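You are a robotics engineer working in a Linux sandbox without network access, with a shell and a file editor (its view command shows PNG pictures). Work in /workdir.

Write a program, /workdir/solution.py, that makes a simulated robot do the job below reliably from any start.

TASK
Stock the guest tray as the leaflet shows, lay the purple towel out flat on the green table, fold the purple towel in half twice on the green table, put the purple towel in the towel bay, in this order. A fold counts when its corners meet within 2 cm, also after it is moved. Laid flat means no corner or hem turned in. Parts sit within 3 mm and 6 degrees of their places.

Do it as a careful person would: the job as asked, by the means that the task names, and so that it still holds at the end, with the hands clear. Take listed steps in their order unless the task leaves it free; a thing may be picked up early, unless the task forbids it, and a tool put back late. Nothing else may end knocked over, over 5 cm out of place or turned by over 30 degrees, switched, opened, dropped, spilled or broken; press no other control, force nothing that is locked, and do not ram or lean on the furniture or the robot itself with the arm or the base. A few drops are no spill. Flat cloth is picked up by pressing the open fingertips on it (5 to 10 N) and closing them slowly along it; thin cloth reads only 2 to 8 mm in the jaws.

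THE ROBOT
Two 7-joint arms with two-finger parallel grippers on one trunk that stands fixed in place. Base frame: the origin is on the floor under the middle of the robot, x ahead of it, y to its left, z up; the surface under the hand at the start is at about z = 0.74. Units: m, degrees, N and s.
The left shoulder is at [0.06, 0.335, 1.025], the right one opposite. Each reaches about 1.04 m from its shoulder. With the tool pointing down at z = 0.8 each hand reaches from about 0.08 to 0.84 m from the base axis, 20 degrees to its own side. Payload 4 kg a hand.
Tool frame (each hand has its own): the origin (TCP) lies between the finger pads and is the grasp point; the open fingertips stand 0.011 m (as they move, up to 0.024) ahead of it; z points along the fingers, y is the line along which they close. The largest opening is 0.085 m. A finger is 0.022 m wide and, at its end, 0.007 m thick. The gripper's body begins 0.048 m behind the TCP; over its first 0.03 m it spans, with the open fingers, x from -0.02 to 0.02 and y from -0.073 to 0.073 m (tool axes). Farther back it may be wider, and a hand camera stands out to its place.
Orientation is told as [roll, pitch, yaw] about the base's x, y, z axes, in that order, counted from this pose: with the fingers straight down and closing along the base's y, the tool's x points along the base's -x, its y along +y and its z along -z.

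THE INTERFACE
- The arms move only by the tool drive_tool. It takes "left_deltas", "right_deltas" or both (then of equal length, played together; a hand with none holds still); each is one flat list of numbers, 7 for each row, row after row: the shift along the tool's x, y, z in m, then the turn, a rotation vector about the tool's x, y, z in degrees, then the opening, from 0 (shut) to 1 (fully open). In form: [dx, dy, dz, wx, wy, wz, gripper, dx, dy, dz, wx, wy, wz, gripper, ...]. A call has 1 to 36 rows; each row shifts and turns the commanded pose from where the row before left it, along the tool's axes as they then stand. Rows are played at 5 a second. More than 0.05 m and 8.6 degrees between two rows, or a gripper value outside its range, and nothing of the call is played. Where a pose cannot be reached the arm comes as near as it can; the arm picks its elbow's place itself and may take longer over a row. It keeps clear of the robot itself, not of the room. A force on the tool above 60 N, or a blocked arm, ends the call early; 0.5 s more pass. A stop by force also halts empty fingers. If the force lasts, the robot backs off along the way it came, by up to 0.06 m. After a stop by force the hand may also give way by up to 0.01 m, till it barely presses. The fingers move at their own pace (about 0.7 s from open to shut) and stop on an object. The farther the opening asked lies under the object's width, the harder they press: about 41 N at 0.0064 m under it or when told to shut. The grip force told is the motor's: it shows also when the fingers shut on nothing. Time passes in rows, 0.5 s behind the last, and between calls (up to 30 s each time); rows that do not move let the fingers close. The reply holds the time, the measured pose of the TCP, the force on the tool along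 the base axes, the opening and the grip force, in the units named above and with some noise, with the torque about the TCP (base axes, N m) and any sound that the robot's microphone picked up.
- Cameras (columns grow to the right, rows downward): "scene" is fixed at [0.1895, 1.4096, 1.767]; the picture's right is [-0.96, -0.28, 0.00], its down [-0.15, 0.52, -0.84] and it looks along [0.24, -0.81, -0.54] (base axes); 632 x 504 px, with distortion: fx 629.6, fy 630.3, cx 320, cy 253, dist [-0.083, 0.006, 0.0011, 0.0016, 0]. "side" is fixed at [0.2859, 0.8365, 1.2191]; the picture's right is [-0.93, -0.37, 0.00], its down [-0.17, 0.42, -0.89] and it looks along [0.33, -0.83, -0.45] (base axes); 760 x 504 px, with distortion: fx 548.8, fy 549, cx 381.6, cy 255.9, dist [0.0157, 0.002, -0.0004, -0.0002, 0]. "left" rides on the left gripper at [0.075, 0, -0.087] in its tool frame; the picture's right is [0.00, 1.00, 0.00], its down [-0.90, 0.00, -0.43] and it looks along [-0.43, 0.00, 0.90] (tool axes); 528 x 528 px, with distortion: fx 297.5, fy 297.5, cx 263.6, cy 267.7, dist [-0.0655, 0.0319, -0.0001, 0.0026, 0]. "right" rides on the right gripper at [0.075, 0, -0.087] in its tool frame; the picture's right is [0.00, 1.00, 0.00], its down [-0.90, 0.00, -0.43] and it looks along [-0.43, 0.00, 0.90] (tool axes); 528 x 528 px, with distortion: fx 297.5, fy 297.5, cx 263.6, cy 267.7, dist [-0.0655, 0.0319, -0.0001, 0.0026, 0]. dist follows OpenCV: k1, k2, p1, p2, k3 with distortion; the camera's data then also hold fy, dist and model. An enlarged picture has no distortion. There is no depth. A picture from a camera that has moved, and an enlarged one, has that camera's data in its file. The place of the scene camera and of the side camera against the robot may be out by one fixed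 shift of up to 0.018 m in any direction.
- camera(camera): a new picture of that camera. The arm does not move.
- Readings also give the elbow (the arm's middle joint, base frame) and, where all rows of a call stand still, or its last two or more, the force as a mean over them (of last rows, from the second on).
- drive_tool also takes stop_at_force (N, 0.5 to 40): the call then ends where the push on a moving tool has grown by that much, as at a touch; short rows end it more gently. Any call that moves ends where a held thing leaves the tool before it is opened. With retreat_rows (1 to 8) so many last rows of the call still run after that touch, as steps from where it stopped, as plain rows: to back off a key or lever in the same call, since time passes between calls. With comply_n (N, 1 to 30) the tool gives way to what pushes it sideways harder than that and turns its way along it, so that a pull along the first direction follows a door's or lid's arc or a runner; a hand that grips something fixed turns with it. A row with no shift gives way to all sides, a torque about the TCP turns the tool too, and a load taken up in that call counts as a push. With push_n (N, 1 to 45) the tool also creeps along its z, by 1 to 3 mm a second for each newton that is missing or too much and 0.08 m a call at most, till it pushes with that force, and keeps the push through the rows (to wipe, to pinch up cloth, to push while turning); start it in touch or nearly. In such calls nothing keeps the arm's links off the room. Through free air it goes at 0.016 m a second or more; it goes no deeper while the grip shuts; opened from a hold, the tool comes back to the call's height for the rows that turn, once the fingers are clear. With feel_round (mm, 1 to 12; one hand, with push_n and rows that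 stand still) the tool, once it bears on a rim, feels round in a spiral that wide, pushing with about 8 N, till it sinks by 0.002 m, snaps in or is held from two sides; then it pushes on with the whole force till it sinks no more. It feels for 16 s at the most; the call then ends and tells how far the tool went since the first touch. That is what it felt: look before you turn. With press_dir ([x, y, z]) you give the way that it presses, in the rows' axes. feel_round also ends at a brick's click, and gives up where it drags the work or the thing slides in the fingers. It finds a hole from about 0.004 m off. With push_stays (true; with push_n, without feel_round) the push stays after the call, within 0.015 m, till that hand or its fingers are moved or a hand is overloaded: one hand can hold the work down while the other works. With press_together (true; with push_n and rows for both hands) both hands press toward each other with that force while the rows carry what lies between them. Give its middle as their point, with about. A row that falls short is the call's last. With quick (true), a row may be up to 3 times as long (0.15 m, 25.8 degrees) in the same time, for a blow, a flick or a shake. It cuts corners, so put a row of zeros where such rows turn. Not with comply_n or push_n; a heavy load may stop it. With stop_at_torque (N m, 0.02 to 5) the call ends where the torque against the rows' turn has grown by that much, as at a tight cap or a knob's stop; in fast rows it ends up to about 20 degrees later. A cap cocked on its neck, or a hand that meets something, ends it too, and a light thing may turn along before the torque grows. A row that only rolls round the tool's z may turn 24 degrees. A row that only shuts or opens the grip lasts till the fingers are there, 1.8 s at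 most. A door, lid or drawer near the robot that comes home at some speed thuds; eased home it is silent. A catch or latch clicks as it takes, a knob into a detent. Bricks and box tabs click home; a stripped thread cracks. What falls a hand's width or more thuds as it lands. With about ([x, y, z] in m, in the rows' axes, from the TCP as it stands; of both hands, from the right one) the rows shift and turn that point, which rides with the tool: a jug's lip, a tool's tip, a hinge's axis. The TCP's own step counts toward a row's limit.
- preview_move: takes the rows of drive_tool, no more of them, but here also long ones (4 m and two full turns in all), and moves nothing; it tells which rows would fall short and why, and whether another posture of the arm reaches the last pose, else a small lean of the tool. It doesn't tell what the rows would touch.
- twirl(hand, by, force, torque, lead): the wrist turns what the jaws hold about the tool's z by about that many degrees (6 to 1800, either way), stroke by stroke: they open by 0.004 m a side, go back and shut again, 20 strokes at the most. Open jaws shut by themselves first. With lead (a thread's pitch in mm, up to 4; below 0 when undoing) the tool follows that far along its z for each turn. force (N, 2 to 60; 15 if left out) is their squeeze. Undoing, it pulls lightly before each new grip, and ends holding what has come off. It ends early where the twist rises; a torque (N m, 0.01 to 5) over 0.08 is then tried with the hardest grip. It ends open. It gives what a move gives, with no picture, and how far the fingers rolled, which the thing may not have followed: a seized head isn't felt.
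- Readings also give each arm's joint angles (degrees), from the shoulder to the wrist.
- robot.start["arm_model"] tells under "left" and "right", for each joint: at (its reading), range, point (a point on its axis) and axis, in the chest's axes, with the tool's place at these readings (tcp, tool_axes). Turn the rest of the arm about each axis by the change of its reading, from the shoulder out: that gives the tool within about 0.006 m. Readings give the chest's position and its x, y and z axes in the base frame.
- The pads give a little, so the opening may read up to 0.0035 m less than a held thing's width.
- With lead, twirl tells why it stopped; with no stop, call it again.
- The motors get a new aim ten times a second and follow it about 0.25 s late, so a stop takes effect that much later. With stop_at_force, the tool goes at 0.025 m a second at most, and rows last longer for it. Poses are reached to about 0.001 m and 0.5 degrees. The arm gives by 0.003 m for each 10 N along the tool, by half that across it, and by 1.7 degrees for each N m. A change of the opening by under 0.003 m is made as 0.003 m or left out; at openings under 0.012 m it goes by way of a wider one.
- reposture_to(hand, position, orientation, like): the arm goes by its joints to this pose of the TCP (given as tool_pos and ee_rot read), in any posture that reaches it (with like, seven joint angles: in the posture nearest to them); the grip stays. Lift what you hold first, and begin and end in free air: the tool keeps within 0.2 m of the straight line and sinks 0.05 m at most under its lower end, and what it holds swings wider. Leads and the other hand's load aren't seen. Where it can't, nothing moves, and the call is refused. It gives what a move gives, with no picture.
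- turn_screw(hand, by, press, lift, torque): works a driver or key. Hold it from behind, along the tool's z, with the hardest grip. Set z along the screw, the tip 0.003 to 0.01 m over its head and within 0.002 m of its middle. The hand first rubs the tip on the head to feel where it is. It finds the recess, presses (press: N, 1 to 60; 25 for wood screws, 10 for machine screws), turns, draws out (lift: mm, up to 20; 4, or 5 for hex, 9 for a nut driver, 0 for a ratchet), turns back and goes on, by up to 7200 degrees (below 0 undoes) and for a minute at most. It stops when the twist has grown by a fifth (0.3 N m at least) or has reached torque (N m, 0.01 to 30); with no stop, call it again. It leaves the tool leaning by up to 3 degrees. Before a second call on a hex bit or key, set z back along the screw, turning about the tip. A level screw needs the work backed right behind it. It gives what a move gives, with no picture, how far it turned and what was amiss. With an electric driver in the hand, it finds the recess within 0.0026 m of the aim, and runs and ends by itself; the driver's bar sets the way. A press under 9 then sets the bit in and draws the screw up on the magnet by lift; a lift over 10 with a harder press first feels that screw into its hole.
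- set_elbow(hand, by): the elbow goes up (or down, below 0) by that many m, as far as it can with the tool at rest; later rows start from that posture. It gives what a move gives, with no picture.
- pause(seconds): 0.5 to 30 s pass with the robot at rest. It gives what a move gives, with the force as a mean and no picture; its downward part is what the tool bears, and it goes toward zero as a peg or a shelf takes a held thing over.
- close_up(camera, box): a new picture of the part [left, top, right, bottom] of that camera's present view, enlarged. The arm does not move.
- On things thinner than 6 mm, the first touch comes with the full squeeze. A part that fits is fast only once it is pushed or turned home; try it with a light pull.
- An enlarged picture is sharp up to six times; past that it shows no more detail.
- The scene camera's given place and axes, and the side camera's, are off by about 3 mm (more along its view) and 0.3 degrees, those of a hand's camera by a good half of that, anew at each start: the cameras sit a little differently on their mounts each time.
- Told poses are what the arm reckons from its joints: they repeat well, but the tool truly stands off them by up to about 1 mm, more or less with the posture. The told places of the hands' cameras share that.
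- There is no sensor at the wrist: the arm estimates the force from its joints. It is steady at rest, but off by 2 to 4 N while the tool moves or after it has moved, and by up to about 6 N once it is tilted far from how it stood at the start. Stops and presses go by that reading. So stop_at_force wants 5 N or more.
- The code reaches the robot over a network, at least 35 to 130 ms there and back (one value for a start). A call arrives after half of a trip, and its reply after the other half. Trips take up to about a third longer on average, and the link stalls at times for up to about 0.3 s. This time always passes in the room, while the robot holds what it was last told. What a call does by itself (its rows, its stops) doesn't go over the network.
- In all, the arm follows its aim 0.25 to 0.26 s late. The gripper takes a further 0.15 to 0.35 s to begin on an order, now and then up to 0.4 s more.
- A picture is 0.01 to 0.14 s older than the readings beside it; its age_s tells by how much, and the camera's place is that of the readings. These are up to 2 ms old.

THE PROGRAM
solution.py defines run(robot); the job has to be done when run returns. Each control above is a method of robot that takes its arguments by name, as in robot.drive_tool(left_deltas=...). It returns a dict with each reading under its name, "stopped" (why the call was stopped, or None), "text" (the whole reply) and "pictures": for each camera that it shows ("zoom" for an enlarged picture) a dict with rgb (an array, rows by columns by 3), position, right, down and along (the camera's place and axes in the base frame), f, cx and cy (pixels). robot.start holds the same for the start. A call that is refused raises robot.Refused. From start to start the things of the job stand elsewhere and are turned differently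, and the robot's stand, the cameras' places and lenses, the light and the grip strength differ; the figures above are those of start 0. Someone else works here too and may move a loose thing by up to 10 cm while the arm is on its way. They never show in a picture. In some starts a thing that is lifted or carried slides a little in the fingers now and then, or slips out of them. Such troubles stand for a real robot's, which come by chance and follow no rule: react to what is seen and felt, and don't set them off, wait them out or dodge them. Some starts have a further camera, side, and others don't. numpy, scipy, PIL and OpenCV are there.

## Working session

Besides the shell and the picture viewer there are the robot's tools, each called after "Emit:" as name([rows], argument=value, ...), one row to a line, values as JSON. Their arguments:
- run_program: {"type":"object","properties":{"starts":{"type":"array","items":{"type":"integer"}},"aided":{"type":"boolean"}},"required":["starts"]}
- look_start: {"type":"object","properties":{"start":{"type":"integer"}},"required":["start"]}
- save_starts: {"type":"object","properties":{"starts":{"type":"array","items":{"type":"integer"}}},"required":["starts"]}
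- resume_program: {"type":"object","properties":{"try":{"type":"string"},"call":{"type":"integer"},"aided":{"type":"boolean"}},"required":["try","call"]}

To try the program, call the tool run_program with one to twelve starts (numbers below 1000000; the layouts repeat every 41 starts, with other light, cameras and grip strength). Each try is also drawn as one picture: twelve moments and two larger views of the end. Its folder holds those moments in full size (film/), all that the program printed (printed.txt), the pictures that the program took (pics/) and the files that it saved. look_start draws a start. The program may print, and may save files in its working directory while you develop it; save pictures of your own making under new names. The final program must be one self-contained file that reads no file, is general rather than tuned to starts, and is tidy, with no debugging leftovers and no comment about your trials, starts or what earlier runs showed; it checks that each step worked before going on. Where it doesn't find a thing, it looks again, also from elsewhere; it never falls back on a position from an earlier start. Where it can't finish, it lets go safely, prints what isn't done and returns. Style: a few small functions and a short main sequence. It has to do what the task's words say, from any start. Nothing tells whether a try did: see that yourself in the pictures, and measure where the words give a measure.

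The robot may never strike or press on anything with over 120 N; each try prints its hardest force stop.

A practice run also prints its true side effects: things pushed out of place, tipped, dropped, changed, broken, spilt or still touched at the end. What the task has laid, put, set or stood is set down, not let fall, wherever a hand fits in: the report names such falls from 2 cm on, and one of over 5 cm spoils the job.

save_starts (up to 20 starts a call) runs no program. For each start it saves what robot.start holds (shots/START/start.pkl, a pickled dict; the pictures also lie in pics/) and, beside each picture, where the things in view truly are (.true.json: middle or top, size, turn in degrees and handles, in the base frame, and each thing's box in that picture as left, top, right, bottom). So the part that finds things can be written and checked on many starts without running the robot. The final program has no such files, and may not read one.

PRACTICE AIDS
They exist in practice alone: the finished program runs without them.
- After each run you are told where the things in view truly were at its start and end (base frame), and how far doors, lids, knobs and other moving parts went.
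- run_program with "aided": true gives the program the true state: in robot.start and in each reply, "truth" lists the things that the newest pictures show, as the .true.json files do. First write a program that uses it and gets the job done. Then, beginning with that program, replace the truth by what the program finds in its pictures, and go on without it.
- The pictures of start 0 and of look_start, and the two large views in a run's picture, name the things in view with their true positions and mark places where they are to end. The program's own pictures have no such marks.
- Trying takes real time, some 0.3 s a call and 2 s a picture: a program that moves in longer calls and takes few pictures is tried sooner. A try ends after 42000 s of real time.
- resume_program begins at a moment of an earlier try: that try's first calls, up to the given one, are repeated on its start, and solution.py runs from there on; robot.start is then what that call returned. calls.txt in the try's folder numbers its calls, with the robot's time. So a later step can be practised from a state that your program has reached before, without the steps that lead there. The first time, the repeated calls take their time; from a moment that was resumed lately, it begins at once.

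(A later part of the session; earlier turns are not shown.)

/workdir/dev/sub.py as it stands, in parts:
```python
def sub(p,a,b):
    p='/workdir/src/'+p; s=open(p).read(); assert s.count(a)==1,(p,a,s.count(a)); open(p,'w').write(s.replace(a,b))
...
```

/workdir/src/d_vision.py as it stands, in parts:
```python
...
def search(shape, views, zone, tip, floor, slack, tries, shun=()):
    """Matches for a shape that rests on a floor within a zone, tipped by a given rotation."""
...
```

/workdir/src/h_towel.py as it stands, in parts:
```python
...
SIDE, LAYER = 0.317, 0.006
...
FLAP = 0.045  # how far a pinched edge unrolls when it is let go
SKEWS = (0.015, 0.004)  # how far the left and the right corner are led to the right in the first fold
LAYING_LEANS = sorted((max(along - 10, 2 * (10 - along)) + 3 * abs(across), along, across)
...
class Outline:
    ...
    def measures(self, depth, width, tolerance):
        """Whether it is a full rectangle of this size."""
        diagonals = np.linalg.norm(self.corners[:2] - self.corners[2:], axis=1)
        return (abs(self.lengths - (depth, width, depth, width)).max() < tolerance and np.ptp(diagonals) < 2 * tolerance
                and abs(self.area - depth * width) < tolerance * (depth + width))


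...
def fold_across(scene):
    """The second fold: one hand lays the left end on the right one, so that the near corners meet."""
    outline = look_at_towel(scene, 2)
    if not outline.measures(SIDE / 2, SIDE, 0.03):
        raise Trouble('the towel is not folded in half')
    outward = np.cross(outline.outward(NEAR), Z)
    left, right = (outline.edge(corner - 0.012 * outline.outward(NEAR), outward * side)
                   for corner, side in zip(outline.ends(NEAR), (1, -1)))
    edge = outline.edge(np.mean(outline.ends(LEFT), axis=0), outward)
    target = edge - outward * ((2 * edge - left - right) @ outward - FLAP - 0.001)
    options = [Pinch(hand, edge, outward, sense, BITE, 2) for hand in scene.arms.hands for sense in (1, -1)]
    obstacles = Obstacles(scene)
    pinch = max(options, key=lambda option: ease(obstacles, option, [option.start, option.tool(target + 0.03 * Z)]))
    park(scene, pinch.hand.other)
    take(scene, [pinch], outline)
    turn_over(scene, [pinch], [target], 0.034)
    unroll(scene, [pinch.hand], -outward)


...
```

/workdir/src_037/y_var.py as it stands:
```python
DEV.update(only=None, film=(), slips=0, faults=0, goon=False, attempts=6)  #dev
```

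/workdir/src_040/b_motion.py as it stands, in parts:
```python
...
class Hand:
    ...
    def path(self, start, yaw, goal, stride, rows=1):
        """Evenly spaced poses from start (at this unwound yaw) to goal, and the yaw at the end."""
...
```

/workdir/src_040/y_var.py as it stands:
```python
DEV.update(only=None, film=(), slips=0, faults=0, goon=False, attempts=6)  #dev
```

Emit:
run_program(starts=[1,6,9,12,14,16,17], aided=true)

```text
start 1: the program ran to its end; ended at 650 s after 339 calls; force stops 0; side effects: none; picture: runs/041_start1/film.png
truly, at the start (base frame, m): guest tray middle [0.641, -0.495, 0.753], turned 103.0 degrees; green rinsing cup middle [0.298, 0.28, 0.781], turned -123.0 degrees; green cup lid middle [0.416, 0.291, 0.761], turned -88.0 degrees; shampoo bottle middle [0.59, 0.182, 0.79], turned -88.0 degrees; body wash bottle middle [0.52, 0.179, 0.79], turned -88.0 degrees; white soap dish middle [0.368, 0.175, 0.756], turned 95.0 degrees; yellow soap bar middle [0.44, 0.192, 0.759], turned -88.0 degrees; toothbrush box middle [0.591, 0.317, 0.827], turned -88.0 degrees; toothbrush box middle [0.593, 0.257, 0.827], turned -88.0 degrees; purple towel middle [0.511, -0.099, 0.754], its own corners [[0.647, 0.015, 0.743], [0.403, 0.078, 0.744], [0.388, -0.213, 0.743], [0.583, -0.277, 0.758]], 63% lying open; green table top [0.67, -0.1, 0.74], turned -90.0 degrees; towel bay top [0.709, -0.48, 0.745], turned 103.0 degrees; grey parts board middle [0.473, 0.238, 0.753], turned -88.0 degrees
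truly, at the end (base frame, m): guest tray middle [0.64, -0.495, 0.753], turned 103.0 degrees; green rinsing cup middle [0.522, -0.585, 0.791], turned -125.0 degrees; green cup lid middle [0.523, -0.585, 0.836], turned -89.0 degrees; shampoo bottle middle [0.573, -0.496, 0.788], turned 102.0 degrees; body wash bottle middle [0.559, -0.435, 0.788], turned 101.0 degrees; white soap dish middle [0.589, -0.566, 0.769], turned 103.0 degrees; yellow soap bar middle [0.589, -0.566, 0.776], turned -77.0 degrees; toothbrush box middle [0.487, -0.456, 0.825], turned -77.0 degrees; toothbrush box middle [0.5, -0.515, 0.825], turned -77.0 degrees; purple towel middle [0.709, -0.479, 0.758], its own corners [[0.647, -0.567, 0.759], [0.637, -0.561, 0.763], [0.649, -0.561, 0.748], [0.649, -0.571, 0.753]], 27% lying open; green table top [0.67, -0.1, 0.74], turned -90.0 degrees; towel bay top [0.709, -0.479, 0.745], turned 103.0 degrees; grey parts board middle [0.473, 0.238, 0.753], turned -88.0 degrees
Trouble: the fingers missed the lid

start 6: the program ran to its end; ended at 594 s after 311 calls; force stops 0; side effects: none; picture: runs/041_start6/film.png
truly, at the start (base frame, m): guest tray middle [0.564, -0.446, 0.753], turned -89.0 degrees; green rinsing cup middle [0.519, 0.276, 0.784], turned -92.0 degrees; green cup lid middle [0.429, 0.279, 0.761], turned -92.0 degrees; shampoo bottle middle [0.595, 0.158, 0.79], turned -92.0 degrees; body wash bottle middle [0.525, 0.161, 0.79], turned -92.0 degrees; white soap dish middle [0.325, 0.218, 0.755], turned 37.0 degrees; yellow soap bar middle [0.445, 0.179, 0.759], turned -92.0 degrees; toothbrush box middle [0.605, 0.293, 0.827], turned -92.0 degrees; toothbrush box middle [0.603, 0.233, 0.827], turned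 -92.0 degrees; purple towel middle [0.503, -0.072, 0.754], its own corners [[0.658, 0.013, 0.743], [0.428, 0.121, 0.746], [0.36, -0.159, 0.743], [0.538, -0.26, 0.758]], 63% lying open; green table top [0.67, -0.1, 0.74], turned -90.0 degrees; towel bay top [0.494, -0.447, 0.745], turned -89.0 degrees; grey parts board middle [0.482, 0.222, 0.753], turned -92.0 degrees; leaflet middle [0.818, -0.088, 0.873], turned -87.0 degrees
truly, at the end (base frame, m): guest tray middle [0.564, -0.446, 0.753], turned -89.0 degrees; green rinsing cup middle [0.698, -0.382, 0.791], turned -126.0 degrees; green cup lid middle [0.697, -0.383, 0.836], turned -125.0 degrees; shampoo bottle middle [0.63, -0.458, 0.788], turned -89.0 degrees; body wash bottle middle [0.631, -0.52, 0.788], turned -89.0 degrees; white soap dish middle [0.63, -0.386, 0.769], turned -89.0 degrees; yellow soap bar middle [0.631, -0.387, 0.776], turned -89.0 degrees; toothbrush box middle [0.706, -0.456, 0.825], turned -89.0 degrees; toothbrush box middle [0.707, -0.515, 0.825], turned -89.0 degrees; purple towel middle [0.491, -0.448, 0.758], its own corners [[0.412, -0.528, 0.757], [0.413, -0.516, 0.765], [0.418, -0.52, 0.748], [0.42, -0.531, 0.754]], 28% lying open; green table top [0.67, -0.1, 0.74], turned -90.0 degrees; towel bay top [0.494, -0.447, 0.745], turned -89.0 degrees; grey parts board middle [0.482, 0.222, 0.753], turned -92.0 degrees
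truly, parts that move: brown carton left bottom flap turns from 90 (shut) to 0 (open) degrees: 0 at the start, 0 to 0 on the way, 0 at the end; brown carton front bottom flap turns from 90 (shut) to 0 (open) degrees: 0 at the start, 0 to 0 on the way, 0 at the end; brown carton back bottom flap turns from 90 (shut) to 0 (open) degrees: 0 at the start, 0 to 0 on the way, 0 at the end

start 9: the program ran to its end; ended at 721 s after 349 calls; force stops 0; side effects: none; picture: runs/041_start9/film.png
truly, at the start (base frame, m): guest tray middle [0.661, -0.553, 0.753], turned -48.0 degrees; green rinsing cup middle [0.602, 0.295, 0.784], turned -87.0 degrees; green cup lid middle [0.425, 0.294, 0.761], turned 144.0 degrees; shampoo bottle middle [0.688, 0.185, 0.79], turned -87.0 degrees; body wash bottle middle [0.619, 0.181, 0.79], turned -87.0 degrees; white soap dish middle [0.412, 0.185, 0.755], turned 143.0 degrees; yellow soap bar middle [0.538, 0.191, 0.759], turned -87.0 degrees; toothbrush box middle [0.685, 0.32, 0.827], turned -87.0 degrees; toothbrush box middle [0.689, 0.26, 0.827], turned -87.0 degrees; purple towel middle [0.599, -0.118, 0.754], its own corners [[0.756, -0.037, 0.743], [0.533, 0.079, 0.744], [0.454, -0.202, 0.743], [0.629, -0.307, 0.758]], 63% lying open; green table top [0.77, -0.1, 0.74], turned -90.0 degrees; towel bay top [0.609, -0.6, 0.745], turned -48.0 degrees; grey parts board middle [0.57, 0.238, 0.753], turned -87.0 degrees
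truly, at the end (base frame, m): guest tray middle [0.66, -0.552, 0.753], turned -48.0 degrees; green rinsing cup middle [0.718, -0.415, 0.791], turned -92.0 degrees; green cup lid middle [0.718, -0.416, 0.836], turned 139.0 degrees; shampoo bottle middle [0.718, -0.518, 0.788], turned -47.0 degrees; body wash bottle middle [0.759, -0.565, 0.788], turned -48.0 degrees; white soap dish middle [0.67, -0.465, 0.769], turned 132.0 degrees; yellow soap bar middle [0.669, -0.464, 0.776], turned 133.0 degrees; toothbrush box middle [0.812, -0.51, 0.825], turned -48.0 degrees; toothbrush box middle [0.773, -0.465, 0.825], turned -48.0 degrees; purple towel middle [0.6, -0.606, 0.757], its own corners [[0.49, -0.604, 0.758], [0.497, -0.591, 0.769], [0.499, -0.597, 0.748], [0.491, -0.604, 0.753]], 27% lying open; green table top [0.77, -0.1, 0.74], turned -90.0 degrees; towel bay top [0.608, -0.599, 0.745], turned -48.0 degrees; grey parts board middle [0.57, 0.238, 0.753], turned -87.0 degrees
truly, parts that move: brown carton left bottom flap turns from 90 (shut) to 0 (open) degrees: 0 at the start, 0 to 0 on the way, 0 at the end; brown carton front bottom flap turns from 90 (shut) to 0 (open) degrees: 0 at the start, 0 to 0 on the way, 0 at the end; brown carton back bottom flap turns from 90 (shut) to 0 (open) degrees: 0 at the start, 0 to 0 on the way, 0 at the end; brown carton right bottom flap turns from 90 (shut) to 0 (open) degrees: -0 at the start, -0 to -0 on the way, -0 at the end
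Trouble: the soap is no longer where it was

start 12: the program ran to its end; ended at 665 s after 323 calls; force stops 0; side effects: none; picture: runs/041_start12/film.png
truly, at the start (base frame, m): guest tray middle [0.674, -0.57, 0.753], turned -46.0 degrees; green rinsing cup middle [0.428, 0.313, 0.784], turned 43.0 degrees; green cup lid middle [0.508, 0.303, 0.761], turned -99.0 degrees; shampoo bottle middle [0.658, 0.163, 0.79], turned -99.0 degrees; body wash bottle middle [0.589, 0.174, 0.79], turned -99.0 degrees; white soap dish middle [0.433, 0.214, 0.756], turned -99.0 degrees; yellow soap bar middle [0.513, 0.201, 0.759], turned -99.0 degrees; toothbrush box middle [0.684, 0.295, 0.827], turned -99.0 degrees; toothbrush box middle [0.675, 0.236, 0.827], turned -99.0 degrees; purple towel middle [0.6, -0.078, 0.754], its own corners [[0.735, 0.035, 0.743], [0.492, 0.099, 0.744], [0.477, -0.192, 0.743], [0.671, -0.256, 0.758]], 62% lying open; green table top [0.77, -0.1, 0.74], turned -90.0 degrees; towel bay top [0.624, -0.619, 0.745], turned -46.0 degrees; grey parts board middle [0.554, 0.24, 0.753], turned -99.0 degrees
truly, at the end (base frame, m): guest tray middle [0.674, -0.57, 0.753], turned -46.0 degrees; green rinsing cup middle [0.727, -0.432, 0.791], turned 42.0 degrees; green cup lid middle [0.728, -0.433, 0.836], turned -104.0 degrees; shampoo bottle middle [0.73, -0.535, 0.788], turned -45.0 degrees; body wash bottle middle [0.773, -0.579, 0.788], turned -47.0 degrees; white soap dish middle [0.681, -0.483, 0.769], turned 134.0 degrees; yellow soap bar middle [0.681, -0.483, 0.776], turned -46.0 degrees; toothbrush box middle [0.784, -0.481, 0.825], turned -46.0 degrees; toothbrush box middle [0.826, -0.522, 0.825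], turned 134.0 degrees; purple towel middle [0.624, -0.619, 0.76], its own corners [[0.515, -0.63, 0.755], [0.523, -0.632, 0.77], [0.519, -0.617, 0.748], [0.518, -0.629, 0.75]], 27% lying open; green table top [0.77, -0.1, 0.74], turned -90.0 degrees; towel bay top [0.624, -0.619, 0.745], turned -46.0 degrees; grey parts board middle [0.554, 0.24, 0.753], turned -99.0 degrees
truly, parts that move: brown carton left bottom flap turns from 90 (shut) to 0 (open) degrees: 0 at the start, 0 to 0 on the way, 0 at the end; brown carton front bottom flap turns from 90 (shut) to 0 (open) degrees: 0 at the start, 0 to 0 on the way, 0 at the end; brown carton back bottom flap turns from 90 (shut) to 0 (open) degrees: 0 at the start, 0 to 0 on the way, 0 at the end

start 14: the program ran to its end; ended at 689 s after 350 calls; force stops 0; side effects: none; picture: runs/041_start14/film.png
truly, at the start (base frame, m): guest tray middle [0.658, -0.42, 0.753], turned -7.0 degrees; green rinsing cup middle [0.596, 0.429, 0.784], turned -94.0 degrees; green cup lid middle [0.506, 0.435, 0.761], turned -94.0 degrees; shampoo bottle middle [0.423, 0.468, 0.79], turned -126.0 degrees; body wash bottle middle [0.597, 0.313, 0.79], turned -94.0 degrees; white soap dish middle [0.412, 0.344, 0.756], turned -172.0 degrees; yellow soap bar middle [0.518, 0.334, 0.759], turned -94.0 degrees; toothbrush box middle [0.682, 0.442, 0.827], turned -94.0 degrees; toothbrush box middle [0.677, 0.382, 0.827], turned -94.0 degrees; purple towel middle [0.626, 0.077, 0.754], its own corners [[0.759, 0.194, 0.743], [0.515, 0.253, 0.744], [0.505, -0.039, 0.743], [0.7, -0.099, 0.758]], 63% lying open; green table top [0.77, 0.05, 0.74], turned -90.0 degrees; towel bay top [0.649, -0.489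, 0.745], turned -7.0 degrees; grey parts board middle [0.557, 0.376, 0.753], turned -94.0 degrees
truly, at the end (base frame, m): guest tray middle [0.658, -0.42, 0.753], turned -7.0 degrees; green rinsing cup middle [0.613, -0.279, 0.791], turned -99.0 degrees; green cup lid middle [0.613, -0.278, 0.836], turned -100.0 degrees; shampoo bottle middle [0.679, -0.356, 0.788], turned -6.0 degrees; body wash bottle middle [0.742, -0.364, 0.788], turned -8.0 degrees; white soap dish middle [0.609, -0.347, 0.769], turned 173.0 degrees; yellow soap bar middle [0.608, -0.348, 0.776], turned 173.0 degrees; toothbrush box middle [0.688, -0.281, 0.825], turned 173.0 degrees; toothbrush box middle [0.747, -0.288, 0.825], turned 173.0 degrees; purple towel middle [0.652, -0.489, 0.759], its own corners [[0.565, -0.558, 0.757], [0.567, -0.554, 0.764], [0.565, -0.546, 0.748], [0.577, -0.562, 0.753]], 26% lying open; green table top [0.77, 0.05, 0.74], turned -90.0 degrees; towel bay top [0.649, -0.489, 0.745], turned -7.0 degrees; grey parts board middle [0.557, 0.376, 0.753], turned -94.0 degrees
truly, parts that move: brown carton left bottom flap turns from 90 (shut) to 0 (open) degrees: 0 at the start, 0 to 0 on the way, 0 at the end; brown carton front bottom flap turns from 90 (shut) to 0 (open) degrees: 0 at the start, 0 to 0 on the way, 0 at the end; brown carton back bottom flap turns from 90 (shut) to 0 (open) degrees: 0 at the start, 0 to 0 on the way, 0 at the end
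Trouble: the fingers missed the soap
Trouble: the towel is not folded in half

start 16: the program ran to its end; ended at 687 s after 386 calls; force stops 0; side effects: none; picture: runs/041_start16/film.png
truly, at the start (base frame, m): guest tray middle [0.561, -0.307, 0.753], turned 77.0 degrees; green rinsing cup middle [0.555, 0.455, 0.784], turned -90.0 degrees; green cup lid middle [0.396, 0.496, 0.761], turned 105.0 degrees; shampoo bottle middle [0.635, 0.34, 0.79], turned -90.0 degrees; body wash bottle middle [0.565, 0.34, 0.79], turned -90.0 degrees; white soap dish middle [0.391, 0.381, 0.756], turned -46.0 degrees; yellow soap bar middle [0.485, 0.355, 0.759], turned -90.0 degrees; toothbrush box middle [0.64, 0.475, 0.827], turned -90.0 degrees; toothbrush box middle [0.64, 0.415, 0.827], turned -90.0 degrees; purple towel middle [0.622, 0.085, 0.754], its own corners [[0.759, 0.196, 0.743], [0.518, 0.264, 0.744], [0.497, -0.027, 0.743], [0.689, -0.095, 0.758]], 63% lying open; green table top [0.72, 0.05, 0.74], turned -90.0 degrees; towel bay top [0.629, -0.323, 0.745], turned 77.0 degrees; grey parts board middle [0.52, 0.4, 0.753], turned -90.0 degrees
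truly, at the end (base frame, m): guest tray middle [0.562, -0.307, 0.753], turned 77.0 degrees; green rinsing cup middle [0.416, -0.337, 0.791], turned -118.0 degrees; green cup lid middle [0.417, -0.336, 0.836], turned 90.0 degrees; shampoo bottle middle [0.5, -0.278, 0.788], turned 77.0 degrees; body wash bottle middle [0.514, -0.218, 0.788], turned 75.0 degrees; white soap dish middle [0.484, -0.349, 0.769], turned -103.0 degrees; yellow soap bar middle [0.485, -0.349, 0.776], turned -103.0 degrees; toothbrush box middle [0.439, -0.205, 0.825], turned -103.0 degrees; toothbrush box middle [0.426, -0.263, 0.825], turned -103.0 degrees; purple towel middle [0.63, -0.326, 0.759], its own corners [[0.535, -0.385, 0.757], [0.54, -0.379, 0.766], [0.545, -0.384, 0.748], [0.545, -0.396, 0.753]], 27% lying open; green table top [0.72, 0.05, 0.74], turned -90.0 degrees; towel bay top [0.63, -0.323, 0.745], turned 77.0 degrees; grey parts board middle [0.52, 0.4, 0.753], turned -90.0 degrees
Trouble: stopped in row 8 (left hand): the held thing left the tool; the commanded pose is now the measured one
Trouble: stopped in row 10 (right hand): the held thing left the tool; the commanded pose is now the measured one

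start 17: the program ran to its end; ended at 686 s after 344 calls; force stops 0; side effects: none; picture: runs/041_start17/film.png
truly, at the start (base frame, m): guest tray middle [0.616, -0.495, 0.753], turned -85.0 degrees; green rinsing cup middle [0.605, 0.265, 0.784], turned -89.0 degrees; green cup lid middle [0.515, 0.263, 0.761], turned -89.0 degrees; shampoo bottle middle [0.688, 0.152, 0.79], turned -89.0 degrees; body wash bottle middle [0.618, 0.15, 0.79], turned -89.0 degrees; white soap dish middle [0.422, 0.217, 0.756], turned 45.0 degrees; yellow soap bar middle [0.456, 0.11, 0.759], turned -96.0 degrees; toothbrush box middle [0.69, 0.287, 0.827], turned -89.0 degrees; toothbrush box middle [0.691, 0.227, 0.827], turned -89.0 degrees; purple towel middle [0.588, -0.148, 0.754], its own corners [[0.7, -0.012, 0.743], [0.449, 0.006, 0.744], [0.488, -0.283, 0.743], [0.691, -0.31, 0.758]], 63% lying open; green table top [0.77, -0.15, 0.74], turned -90.0 degrees; towel bay top [0.546, -0.5, 0.745], turned -85.0 degrees; grey parts board middle [0.571, 0.209, 0.753], turned -89.0 degrees
truly, at the end (base frame, m): guest tray middle [0.616, -0.495, 0.753], turned -85.0 degrees; green rinsing cup middle [0.746, -0.422, 0.791], turned -136.0 degrees; green cup lid middle [0.745, -0.422, 0.836], turned -121.0 degrees; shampoo bottle middle [0.683, -0.502, 0.788], turned -85.0 degrees; body wash bottle middle [0.688, -0.564, 0.788], turned -88.0 degrees; white soap dish middle [0.678, -0.431, 0.769], turned -85.0 degrees; yellow soap bar middle [0.679, -0.432, 0.776], turned -85.0 degrees; toothbrush box middle [0.764, -0.555, 0.825], turned -85.0 degrees; toothbrush box middle [0.759, -0.496, 0.825], turned -85.0 degrees; purple towel middle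 [0.545, -0.5, 0.758], its own corners [[0.482, -0.59, 0.753], [0.473, -0.573, 0.768], [0.471, -0.571, 0.748], [0.48, -0.583, 0.75]], 27% lying open; green table top [0.77, -0.15, 0.74], turned -90.0 degrees; towel bay top [0.546, -0.5, 0.745], turned -85.0 degrees; grey parts board middle [0.571, 0.209, 0.753], turned -89.0 degrees
truly, parts that move: brown carton left bottom flap turns from 90 (shut) to 0 (open) degrees: 0 at the start, 0 to 0 on the way, 0 at the end; brown carton front bottom flap turns from 90 (shut) to 0 (open) degrees: 0 at the start, 0 to 0 on the way, 0 at the end; brown carton back bottom flap turns from 90 (shut) to 0 (open) degrees: 0 at the start, 0 to 0 on the way, 0 at the end
Trouble: the cup is no longer where it was
```

```bash
cd /workdir && cp -r src src_041 && python3 dev/fl.py 041 | cut -c1-220; for s in 1 9 14 16 17; do echo "== $s"; grep -B7 -A2 "Trouble" runs/041_start$s/log.txt | cut -c1-210; done
```

```text
# 041_start1
 f1 w ['0.0043', '0.0043'] B,C onward: pinch [0,-2] turn [0,-1] rel [0,1] | A-B0,D-C0 held [[-46,16],[-45,3]] end [[-2,11],[-1,3]]
 f2 w ['0.0076'] pinch AB [[-8,10,16],[-22,2,-2]] held-C0 [[-3,-14,48],[-15,-82,25],[0,2,0],[-1,2,14]] end-C0 [[0,3],[2,1],[0,1],[1,2]]
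  look AB CD AD BC AC BD [3, 1, 1, 2, 2, 1] z [14, 20, 3, 9]  stowed AB CD AD BC AC BD [12, 10, 4, 12, 6, 16] z [19, 23, 8, 13]
  [51 110 325] Trouble: Trouble('the fingers missed the lid')
# 041_start12
 f1 w ['0.006', '0.0044'] B,C onward: pinch [0,0] turn [0,2] rel [0,3] | A-B0,D-C0 held [[-44,11],[-42,7]] end [[4,6],[-1,8]]
 f2 w ['0.0068'] pinch AB [[-11,1,10],[-27,0,-2]] held-C0 [[1,-25,61],[-18,-73,28],[0,0,0],[-3,5,18]] end-C0 [[3,12],[-7,8],[0,-1],[1,5]]
  look AB CD AD BC AC BD [11, 6, 7, 11, 13, 9] z [13, 23, 3, 8]  stowed AB CD AD BC AC BD [8, 12, 3, 16, 14, 6] z [15, 30, 8, 10]
# 041_start14
 f1 w ['0.0043', '0.0063'] B,C onward: pinch [-2,0] turn [-2,3] rel [-3,3] | A-B0,D-C0 held [[-45,11],[-45,7]] end [[0,8],[-8,6]]
 f2 w ['0.0073'] pinch AB [[-4,8,12],[-28,3,0]] held-C0 [[2,-28,56],[-23,-82,32],[1,0,0],[-11,4,18]] end-C0 [[4,1],[-2,1],[2,1],[-7,4]]
  look AB CD AD BC AC BD [6, 9, 11, 4, 2, 6] z [12, 22, 3, 11]  stowed AB CD AD BC AC BD [4, 20, 13, 8, 12, 13] z [17, 24, 8, 13]
  [171 346 981] Trouble: Trouble('the fingers missed the soap')
  [308 606 1866] Trouble: Trouble('the towel is not folded in half')
# 041_start16
 f1 w ['0.0053', '0.0056'] B,C onward: pinch [-1,0] turn [-1,0] rel [-1,2] | A-B0,D-C0 held [[-43,12],[-44,5]] end [[2,9],[0,3]]
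 f2 w ['0.0083'] pinch AB [[-11,5,11],[-26,3,0]] held-C0 [[6,-30,54],[-20,-91,23],[1,1,0],[0,4,14]] end-C0 [[10,-3],[3,-6],[1,1],[2,4]]
  look AB CD AD BC AC BD [8, 3, 11, 7, 10, 10] z [12, 22, 3, 10]  stowed AB CD AD BC AC BD [8, 12, 15, 7, 10, 18] z [17, 26, 8, 13]
  [230 410 1173] stopped: stopped in row 8 (left hand): the held thing left the tool; the commanded pose is now the measured one []
  [230 410 1173] Trouble: Trouble('stopped in row 8 (left hand): the held thing left the tool; the commanded pose is now the measured one')
  [298 527 1487] stopped: stopped in row 10 (right hand): the held thing left the tool; the commanded pose is now the measured one []
  [298 527 1487] Trouble: Trouble('stopped in row 10 (right hand): the held thing left the tool; the commanded pose is now the measured one')
# 041_start17
 f1 w ['0.0063', '0.0046'] B,C onward: pinch [0,-1] turn [0,-1] rel [-1,1] | A-B0,D-C0 held [[-46,9],[-44,1]] end [[-2,7],[-1,5]]
 f2 w ['0.0084'] pinch AB [[-20,71,19],[-29,5,0]] held-C0 [[-29,-1,43],[-25,-88,35],[0,0,0],[-1,3,18]] end-C0 [[-2,12],[0,-6],[0,0],[2,5]]
  look AB CD AD BC AC BD [18, 5, 8, 6, 12, 11] z [12, 27, 3, 10]  stowed AB CD AD BC AC BD [19, 15, 7, 3, 22, 12] z [13, 28, 8, 10]
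  [17 38 109] Trouble: Trouble('the cup is no longer where it was')
# 041_start6
 f1 w ['0.0049', '0.0046'] B,C onward: pinch [0,0] turn [0,1] rel [-2,2] | A-B0,D-C0 held [[-44,11],[-41,4]] end [[-3,6],[0,4]]
 f2 w ['0.0076'] pinch AB [[-7,4,8],[-24,2,-5]] held-C0 [[5,-22,53],[-11,-83,25],[1,1,0],[-1,2,18]] end-C0 [[9,1],[6,-12],[1,0],[2,4]]
  look AB CD AD BC AC BD [13, 4, 8, 13, 8, 16] z [12, 20, 3, 9]  stowed AB CD AD BC AC BD [12, 11, 9, 6, 10, 17] z [17, 25, 8, 14]
# 041_start9
 f1 w ['0.0044', '0.0044'] B,C onward: pinch [0,-4] turn [0,-3] rel [2,-3] | A-B0,D-C0 held [[-45,11],[-42,1]] end [[-1,6],[4,1]]
 f2 w ['0.0073'] pinch AB [[-7,8,9],[-21,3,0]] held-C0 [[5,-28,62],[-8,-85,23],[0,0,0],[7,-3,15]] end-C0 [[9,6],[11,-8],[0,0],[9,-2]]
  look AB CD AD BC AC BD [14, 9, 8, 14, 11, 6] z [13, 25, 3, 8]  stowed AB CD AD BC AC BD [15, 11, 1, 6, 11, 14] z [18, 29, 8, 13]
  [175 363 1058] Trouble: Trouble('the soap is no longer where it was')
== 1
[43 97 297] check cup 0.8 [-15, -2, -4] 0.4 TRUE err [-0.2 -0.1  0.1] yaw -126.0 tilt 0 z 0.791
[44 97 298] update lid 1.07 [415.5 290.9 751.3] yaw -2.7 tilt 4.1
[44 97 299] relay lid left 0.16 [360. -76. 740.] yaw 0.0 tilt 0.0 grip [ 0.   0.  39.1] yaw -135.0 tilt 180.0
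[47 104 312] close lid [[0.83, 0.83], [0.61, 0.64]] [416.1 290.5 748.5] yaw -2.2 tilt 1.6
[47 104 312]   level 0.84 [416.6 291.1 747. ] yaw -2.2 tilt 0.0 TRUE err [0.6 0.1 0. ] yaw -88.0 tilt 0 z 0.761
[48 105 314] TRUTH moved green cup lid [0.39, 0.283, 0.761] -88.0 0
[49 108 320] TRUTH moved green cup lid [0.358, 0.274, 0.761] -88.0 0
[51 110 325] Trouble: Trouble('the fingers missed the lid')
[65 126 360] update tray 0.88 [ 641.7 -495.3  740. ] yaw 102.7 tilt 0.0
[65 126 361] update board 0.82 [472.4 237.1 739.6] yaw 91.7 tilt 0.3
== 9
[171 347 991] update soap 1.17 [540.4 190.6 743.4] yaw 93.2 tilt 2.0
[171 347 992] relay soap left 0.53 [476.  32. 740.] yaw 165.0 tilt 0.0 grip [ 0.   0.  33.1] yaw -90.0 tilt 180.0
[173 361 1052] TRUTH moved yellow soap bar [0.48, 0.205, 0.759] -83.0 0
[173 361 1052] elbow left 0.05 [47.2, 47.7, 53.9, 93.4, -42.7, 61.7, 15.8]
[174 363 1056]    -> [28.0, 38.9, 19.1, 92.7, -15.4, 50.9, -6.4]
[175 363 1058] close soap [[0.32, 0.32]] [521.7 205.8 743. ] yaw 93.5 tilt 7.6
[175 363 1058]   level 0.35 [513.1 210.2 747. ] yaw 96.6 tilt 0.0 TRUE err [39.1  3.2 -0. ] yaw -83.0 tilt 0 z 0.759
[175 363 1058] Trouble: Trouble('the soap is no longer where it was')
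[189 383 1100] update tray 0.89 [ 660.5 -552.   739.1] yaw -47.5 tilt 0.2
[189 383 1100] update board 0.85 [571.  238.4 738.2] yaw 93.3 tilt 0.1
== 14
[163 327 936] check seated/free 0.88 0.88
[163 327 936] check soap dish 0.88 [8, 0, -9] 0.2 TRUE err [ 0.7 -1.   0.1] yaw 173.0 tilt 0 z 0.769
[164 327 937] update soap 1.18 [520.5 331.  746. ] yaw 84.0 tilt 7.0
[164 327 938] relay soap left 0.75 [ 512. -100.  740.] yaw 165.0 tilt 0.0 grip [ 0.   0.  33.1] yaw -90.0 tilt 180.0
[167 339 964] close soap [[0.97, 0.97]] [518.5 333.6 744.8] yaw 86.0 tilt 2.7
[167 339 964]   level 0.97 [519.8 333.7 747. ] yaw 85.7 tilt 0.0 TRUE err [ 1.8 -0.3 -0. ] yaw -94.0 tilt 0 z 0.759
[169 343 976] TRUTH moved yellow soap bar [0.562, 0.377, 0.759] -93.0 0
[171 346 981] Trouble: Trouble('the fingers missed the soap')
[185 365 1033] update tray 0.9 [ 658.3 -419.4  740.6] yaw -7.0 tilt 0.0
[185 365 1033] update board 0.88 [557.1 374.9 737.9] yaw 85.7 tilt 0.3
--
[300 594 1795]    true [[671, 203, 747], [401, 174, 743], [425, -130, 743], [694, -105, 749]] 0.89 0.766
[301 598 1832] TOWEL turned 
[301 598 1832]    true [[445, 162, 763], [401, 174, 743], [422, -131, 743], [470, -133, 762]] 0.5 0.781
[302 602 1854] TOWEL let go 
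[302 602 1854]    true [[400, 161, 764], [401, 177, 743], [422, -132, 743], [433, -135, 762]] 0.51 0.765
[308 606 1866] TOWEL look [[554, 185], [397, 157], [423, -127], [577, -139]] [159 285 154 325] 0.0483
[308 606 1866]    true [[400, 161, 764], [401, 177, 743], [422, -132, 743], [433, -135, 762]] 0.51 0.765
[308 606 1866] Trouble: Trouble('the towel is not folded in half')
[320 622 1903] update tray 0.89 [ 658.3 -419.6  740.4] yaw -7.0 tilt 0.0
[320 622 1904] update board 0.91 [556.8 375.1 737.6] yaw 85.7 tilt 0.4
== 16
[222 394 1137] relay shampoo left 0.2 [460. 112. 740.] yaw 75.0 tilt 0.0 grip [ 0.   0.  72.4] yaw -150.0 tilt 180.0
[224 401 1152] elbow left 0.036 [-21.3, 51.3, -43.5, 70.6, 34.5, 71.3, 127.6]
[225 403 1156]    -> [-10.0, 45.3, -17.8, 71.2, 13.8, 65.7, 141.0]
[226 403 1157] close shampoo [[0.88, 0.88], [0.66, 0.69]] [634.6 338.8 747.5] yaw 1.6 tilt 0.2
[226 403 1157]   level 0.88 [634.8 339.2 747. ] yaw 2.1 tilt 0.0 TRUE err [-0.2 -0.8  0. ] yaw -90.0 tilt 0 z 0.79
[229 408 1167] grip shampoo 0.03 0.03 18.5 [ 0.1 -0.3 -0.3] r[-0.  -0.5 -0. ] [-9.1, 49.3, -15.5, 75.8, 14.4, 56.3, 140.3]
[230 410 1173] stopped: stopped in row 8 (left hand): the held thing left the tool; the commanded pose is now the measured one []
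[230 410 1173] Trouble: Trouble('stopped in row 8 (left hand): the held thing left the tool; the commanded pose is now the measured one')
[244 426 1212] update tray 0.91 [ 560.6 -307.   739.3] yaw 77.0 tilt 0.1
[244 426 1212] update board 0.9 [519.  398.8 738.5] yaw 89.8 tilt 0.4
--
[292 516 1454]   level 0.9 [460.8 112.  740. ] yaw 72.5 tilt 0.0 TRUE err [ 0.8 -0.  -0. ] yaw -14.0 tilt 0 z 0.783
[292 516 1454] label [460.8 112.  740. ] yaw -12.0 tilt 0.0 TRUE err [ 0.8 -0.  -0. ] yaw -14.0 tilt 0 z 0.783
[292 516 1454] seat body wash 2.08 grip [ 0.   0.  72.4] yaw -90.0 tilt 180.0
[294 519 1463] close body wash [[0.87, 0.87], [0.67, 0.7]] [460.4 111.3 739.4] yaw -11.7 tilt 0.5
[294 519 1463]   level 0.87 [460.2 111.5 740. ] yaw -12.9 tilt 0.0 TRUE err [ 0.2 -0.5 -0. ] yaw -14.0 tilt 0 z 0.783
[297 524 1479] grip body wash 0.03 0.0297 18.8 [-0.7  0.2 -0. ] r[ 0.2 -0.3  0. ] [59.9, 52.5, 24.6, 71.6, -22.4, 60.1, -134.9]
[298 527 1487] stopped: stopped in row 10 (right hand): the held thing left the tool; the commanded pose is now the measured one []
[298 527 1487] Trouble: Trouble('stopped in row 10 (right hand): the held thing left the tool; the commanded pose is now the measured one')
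[312 548 1546] update tray 0.89 [ 560.4 -306.9  739.6] yaw 77.0 tilt 0.1
[312 548 1546] update board 0.92 [518.9 398.8 738.8] yaw 89.8 tilt 0.6
== 17
[14 28 83] update shampoo 0.78 [685.3 150.3 748.9] yaw 3.3 tilt 1.0
[14 28 83] update body wash 0.81 [615.  149.8 749. ] yaw 0.6 tilt 1.7
[15 28 99] update cup 1.07 [611.1 261.9 744.5] yaw -8.4 tilt 2.8
[15 28 99] relay cup left 0.22 [532.  52. 740.] yaw -15.0 tilt 0.0 grip [ 0.   0.  70.4] yaw -150.0 tilt 180.0
[16 38 107] TRUTH moved green rinsing cup [0.565, 0.205, 0.784] -90.0 0
[17 38 109] close cup [[0.12, 0.21], [0.22, 0.25]] [603.5 258.1 818.7] yaw 167.1 tilt 171.9
[17 38 109]   level 0.22 [603.2 255.8 822. ] yaw 166.5 tilt 180.0 TRUE err [38.2 50.7  0.5] yaw -90.0 tilt 0 z 0.784
[17 38 109] Trouble: Trouble('the cup is no longer where it was')
[31 54 156] update tray 0.89 [ 616.4 -493.5  739.3] yaw -85.2 tilt 0.0
[31 54 157] update board 0.68 [570.7 206.9 739.1] yaw 91.2 tilt 0.2
```

```bash
cd /workdir && cat > dev/st.py <<'E'
# corner offsets (toward near edge, toward open end) relative to C, before and after the stow
import sys,re,glob,numpy as np
B=[];A=[]
for run in sys.argv[1:]:
  for d in sorted(glob.glob(f'/workdir/runs/{run}_start*')):
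    T=open(d+'/log.txt').read(); L=T.split('\n'); ev=[]
    for a,b in zip(L,L[1:]):
        m=re.search(r'TOWEL (\w+)',a)
        if m and 'true' in b: ev.append((m.group(1),np.array(eval(re.search(r'true (\[\[.*\]\])',b).group(1))),a))
    lk=[e for e in ev if e[0]=='look'][-1:]; st=[e for e in ev if e[0]=='stowed'][-1:]; m=re.findall(r'outward \[(.*)\]',T)
    if not(lk and st and m): continue
    c=np.array(eval(re.search(r'(\[\[.*\]\])',lk[0][2]).group(1)),float); o=c[2:].mean(0)-c[:2].mean(0); o/=np.linalg.norm(o)
    o2=np.array(list(map(float,m[-1].split())))[:2]
    f=lambda q,o:(q[:,:2]-q[2,:2])@np.array([[o[1],-o[0]],o]).T
    b,a=f(lk[0][1],o),f(st[0][1],o2); B.append(b); A.append(a)
    s=lambda q:' '.join('%3d,%3d'%tuple(np.round(x)) for x in q[[0,1,3]])
    print(d.split('/')[-1].ljust(12),'before A B D',s(b),'| after',s(a),'| change',s(a-b))
B=np.array(B);A=np.array(A)
for n,q in(('before',B),('after',A),('change',A-B)):
    for p in('AB','DC','AD','BC'):
        x=q[:,'ABCD'.index(p[0])]-q[:,'ABCD'.index(p[1])]; print(n,p,np.round(x.mean(0),1),np.round(x.std(0),1),end=' | ')
    print()
E
python3 dev/st.py 037 040 041
```

```text
037_start26  before A B D   2,  4  -4,  3   1,  0 | after   1, 14   2,  5   1, 10 | change  -1,  9   6,  2   0, 10
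037_start27  before A B D   6, 12   3,  1   1,  4 | after   1, 15   1,  5  -3, 13 | change  -5,  3  -2,  4  -4,  9
037_start36  before A B D   4,  5   0,  0  -1,  4 | after   9,  8   8,  0  -1, 10 | change   5,  3   8,  0   0,  6
037_start39  before A B D  -1, 20 -12, 21   1,  9 | after   5, 10  -4,  9   4, 11 | change   6,-10   8,-12   3,  2
040_start28  before A B D  10, 13   4,  7   5,  4 | after  11, 10   8,  4   7, -7 | change   1, -4   4, -3   2,-11
040_start30  before A B D  -1, 15  -6,  8   1,  5 | after  -5, 17  -9, 10  -8,  7 | change  -4,  2  -3,  2  -9,  2
040_start31  before A B D   1,  4   9, -2  -1,  3 | after   0, 10  12,  2  -3,  8 | change   0,  6   3,  4  -2,  6
040_start33  before A B D   3, 17  -7, 12  -1,  8 | after   2, 13  -5,  9  -6, 13 | change   0, -4   2, -3  -5,  4
040_start34  before A B D   7,  8   2, -7   3,  0 | after   2, 11   0, -1  -2, 11 | change  -5,  3  -2,  6  -5, 11
040_start35  before A B D   5, 18  -2, 15   0,  6 | after   3, 19  -4, 21  -1, 11 | change  -2,  1  -2,  6  -1,  5
040_start40  before A B D   5,  4   1,  0  -1,  4 | after   0, 15  -3, 10  -8, 14 | change  -5, 11  -4, 10  -7, 10
041_start1   before A B D   0,  2   2,  0   1,  1 | after   3,  5  12, -3   2, 10 | change   3,  3  10, -3   1,  9
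041_start12  before A B D   3, 13  -7,  9   1,  6 | after  -6, 12 -13,  8  -8,  9 | change  -9, -1  -6, -1  -9,  3
041_start14  before A B D   2,  0  -4,  0  -9,  3 | after  -1, 12  -3,  8 -14, 14 | change  -3, 12   1,  8  -5, 11
041_start16  before A B D   9, -3   2, -7   1,  3 | after   9,  3   6, -4  -3, 12 | change   0,  7   4,  3  -4,  9
041_start17  before A B D  -3, 12   0, -6   2,  5 | after  -9, 20  -2,  2  -8, 13 | change  -7,  8  -2,  8 -10,  8
041_start6   before A B D   8,  1   5,-12   1,  4 | after   6,  8   5, -4  -2, 11 | change  -2,  7   0,  8  -3,  7
041_start9   before A B D   9,  6  11, -8   9, -2 | after   1, 11   6, -3   0, 11 | change  -8,  5  -6,  5  -9, 12
before AB [3.8 6.5] [4.8 5.3] | before DC [0.8 3.8] [3.3 2.6] | before AD [3.  4.6] [4.  5.3] | before BC [-0.1  1.9] [5.7 8.4] | 
after AB [0.8 7.4] [5.6 4.6] | after DC [-2.9 10. ] [4.9 4.6] | after AD [4.6 1.9] [4.1 5.7] | after BC [1.  4.4] [6.8 6.2] | 
change AB [-3.1  1. ] [1.8 3. ] | change DC [-3.6  6.2] [3.8 5.2] | change AD [ 1.6 -2.8] [2.1 4.5] | change BC [1.  2.4] [4.7 5.2] | 
```

```bash
cd /workdir && cat dev/ts.py; ls runs/041_start14/t*.jpg; grep "TOWEL look" runs/041_start14/log.txt; python3 dev/ts.py 4 runs/041_start14/t*.jpg
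```

```text
# sheet of towel dev pictures: python3 dev/ts.py cols files...
import sys; sys.path.insert(0,'/workdir/dev')
from common import *
ims=[]
for f in sys.argv[2:]:
    im=cv2.imread(f)[...,::-1]; s=min(1,416/im.shape[1],330/im.shape[0]); im=np.ascontiguousarray(cv2.resize(im,None,fx=s,fy=s,interpolation=cv2.INTER_AREA))
    cv2.putText(im,f.split('start')[1][:-4],(3,14),0,0.5,(255,0,0),2); ims.append(im)
sheet(ims,int(sys.argv[1]),'/workdir/view/a.png')
runs/041_start14/t285_look.jpg
runs/041_start14/t296_look.jpg
runs/041_start14/t308_look.jpg
runs/041_start14/t323_look.jpg
runs/041_start14/t338_look.jpg
runs/041_start14/t349_stowed.jpg
[285 566 1613] TOWEL look [[761, 194], [515, 255], [505, -41], [700, -106]] [252 296 205 305] 0.0597
[296 586 1752] TOWEL look [[713, 205], [400, 170], [426, -134], [736, -104]] [315 305 311 309] 0.0934
[308 606 1866] TOWEL look [[554, 185], [397, 157], [423, -127], [577, -139]] [159 285 154 325] 0.0483
[323 626 1914] TOWEL look [[555, 184], [399, 159], [424, -128], [577, -140]] [157 288 153 324] 0.0484
[338 653 2069] TOWEL look [[576, 23], [409, 20], [420, -134], [576, -137]] [166 154 155 159] 0.024
```

View /workdir/view/a.png

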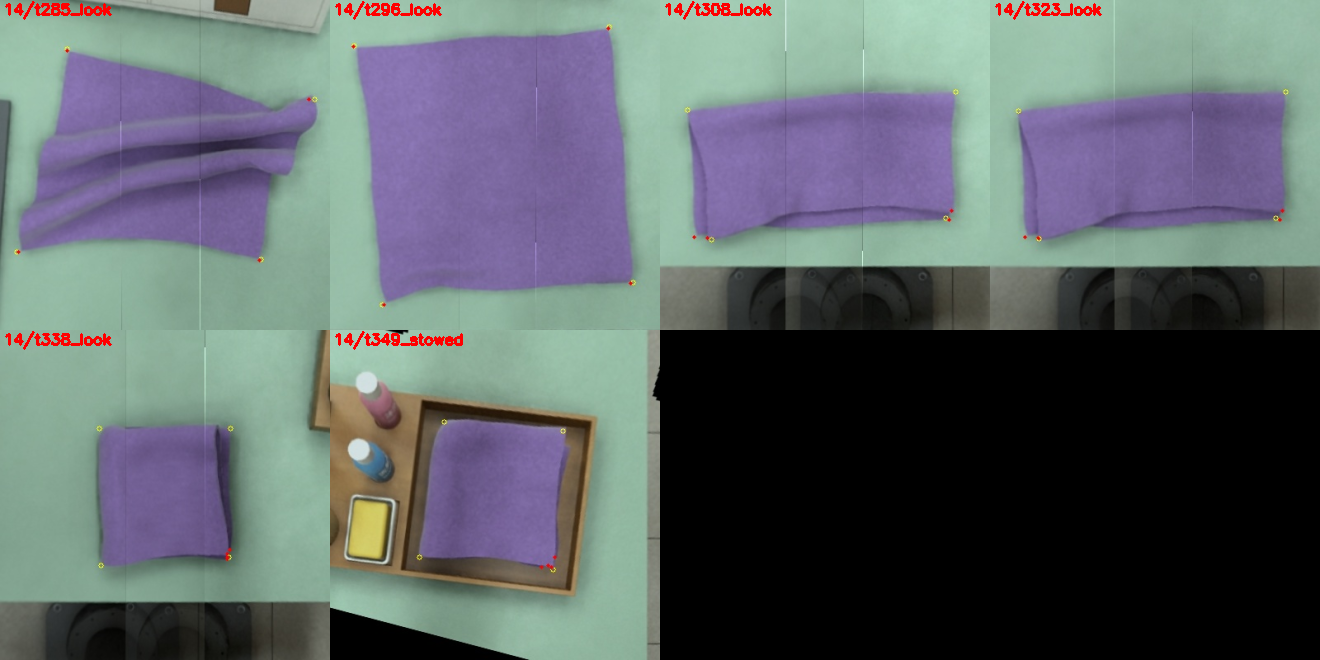

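```bash
cd /workdir && cat > /tmp/e.py <<'E'
import sys; sys.path.insert(0,'/workdir/dev')
from sub import *
sub('h_towel.py',"outline.measures(SIDE / 2, SIDE, 0.03)","outline.measures(SIDE / 2, SIDE, 0.04)")
sub('h_towel.py',"SKEWS = (0.015, 0.004)","SKEWS = (0.015, 0.001)")
E
python3 /tmp/e.py; echo "DEV.update(only=None, film=(), slips=0.25, faults=0, goon=False, attempts=12)  #dev" > src/y_var.py; ./build.sh
```

```text
1956 solution.py
```

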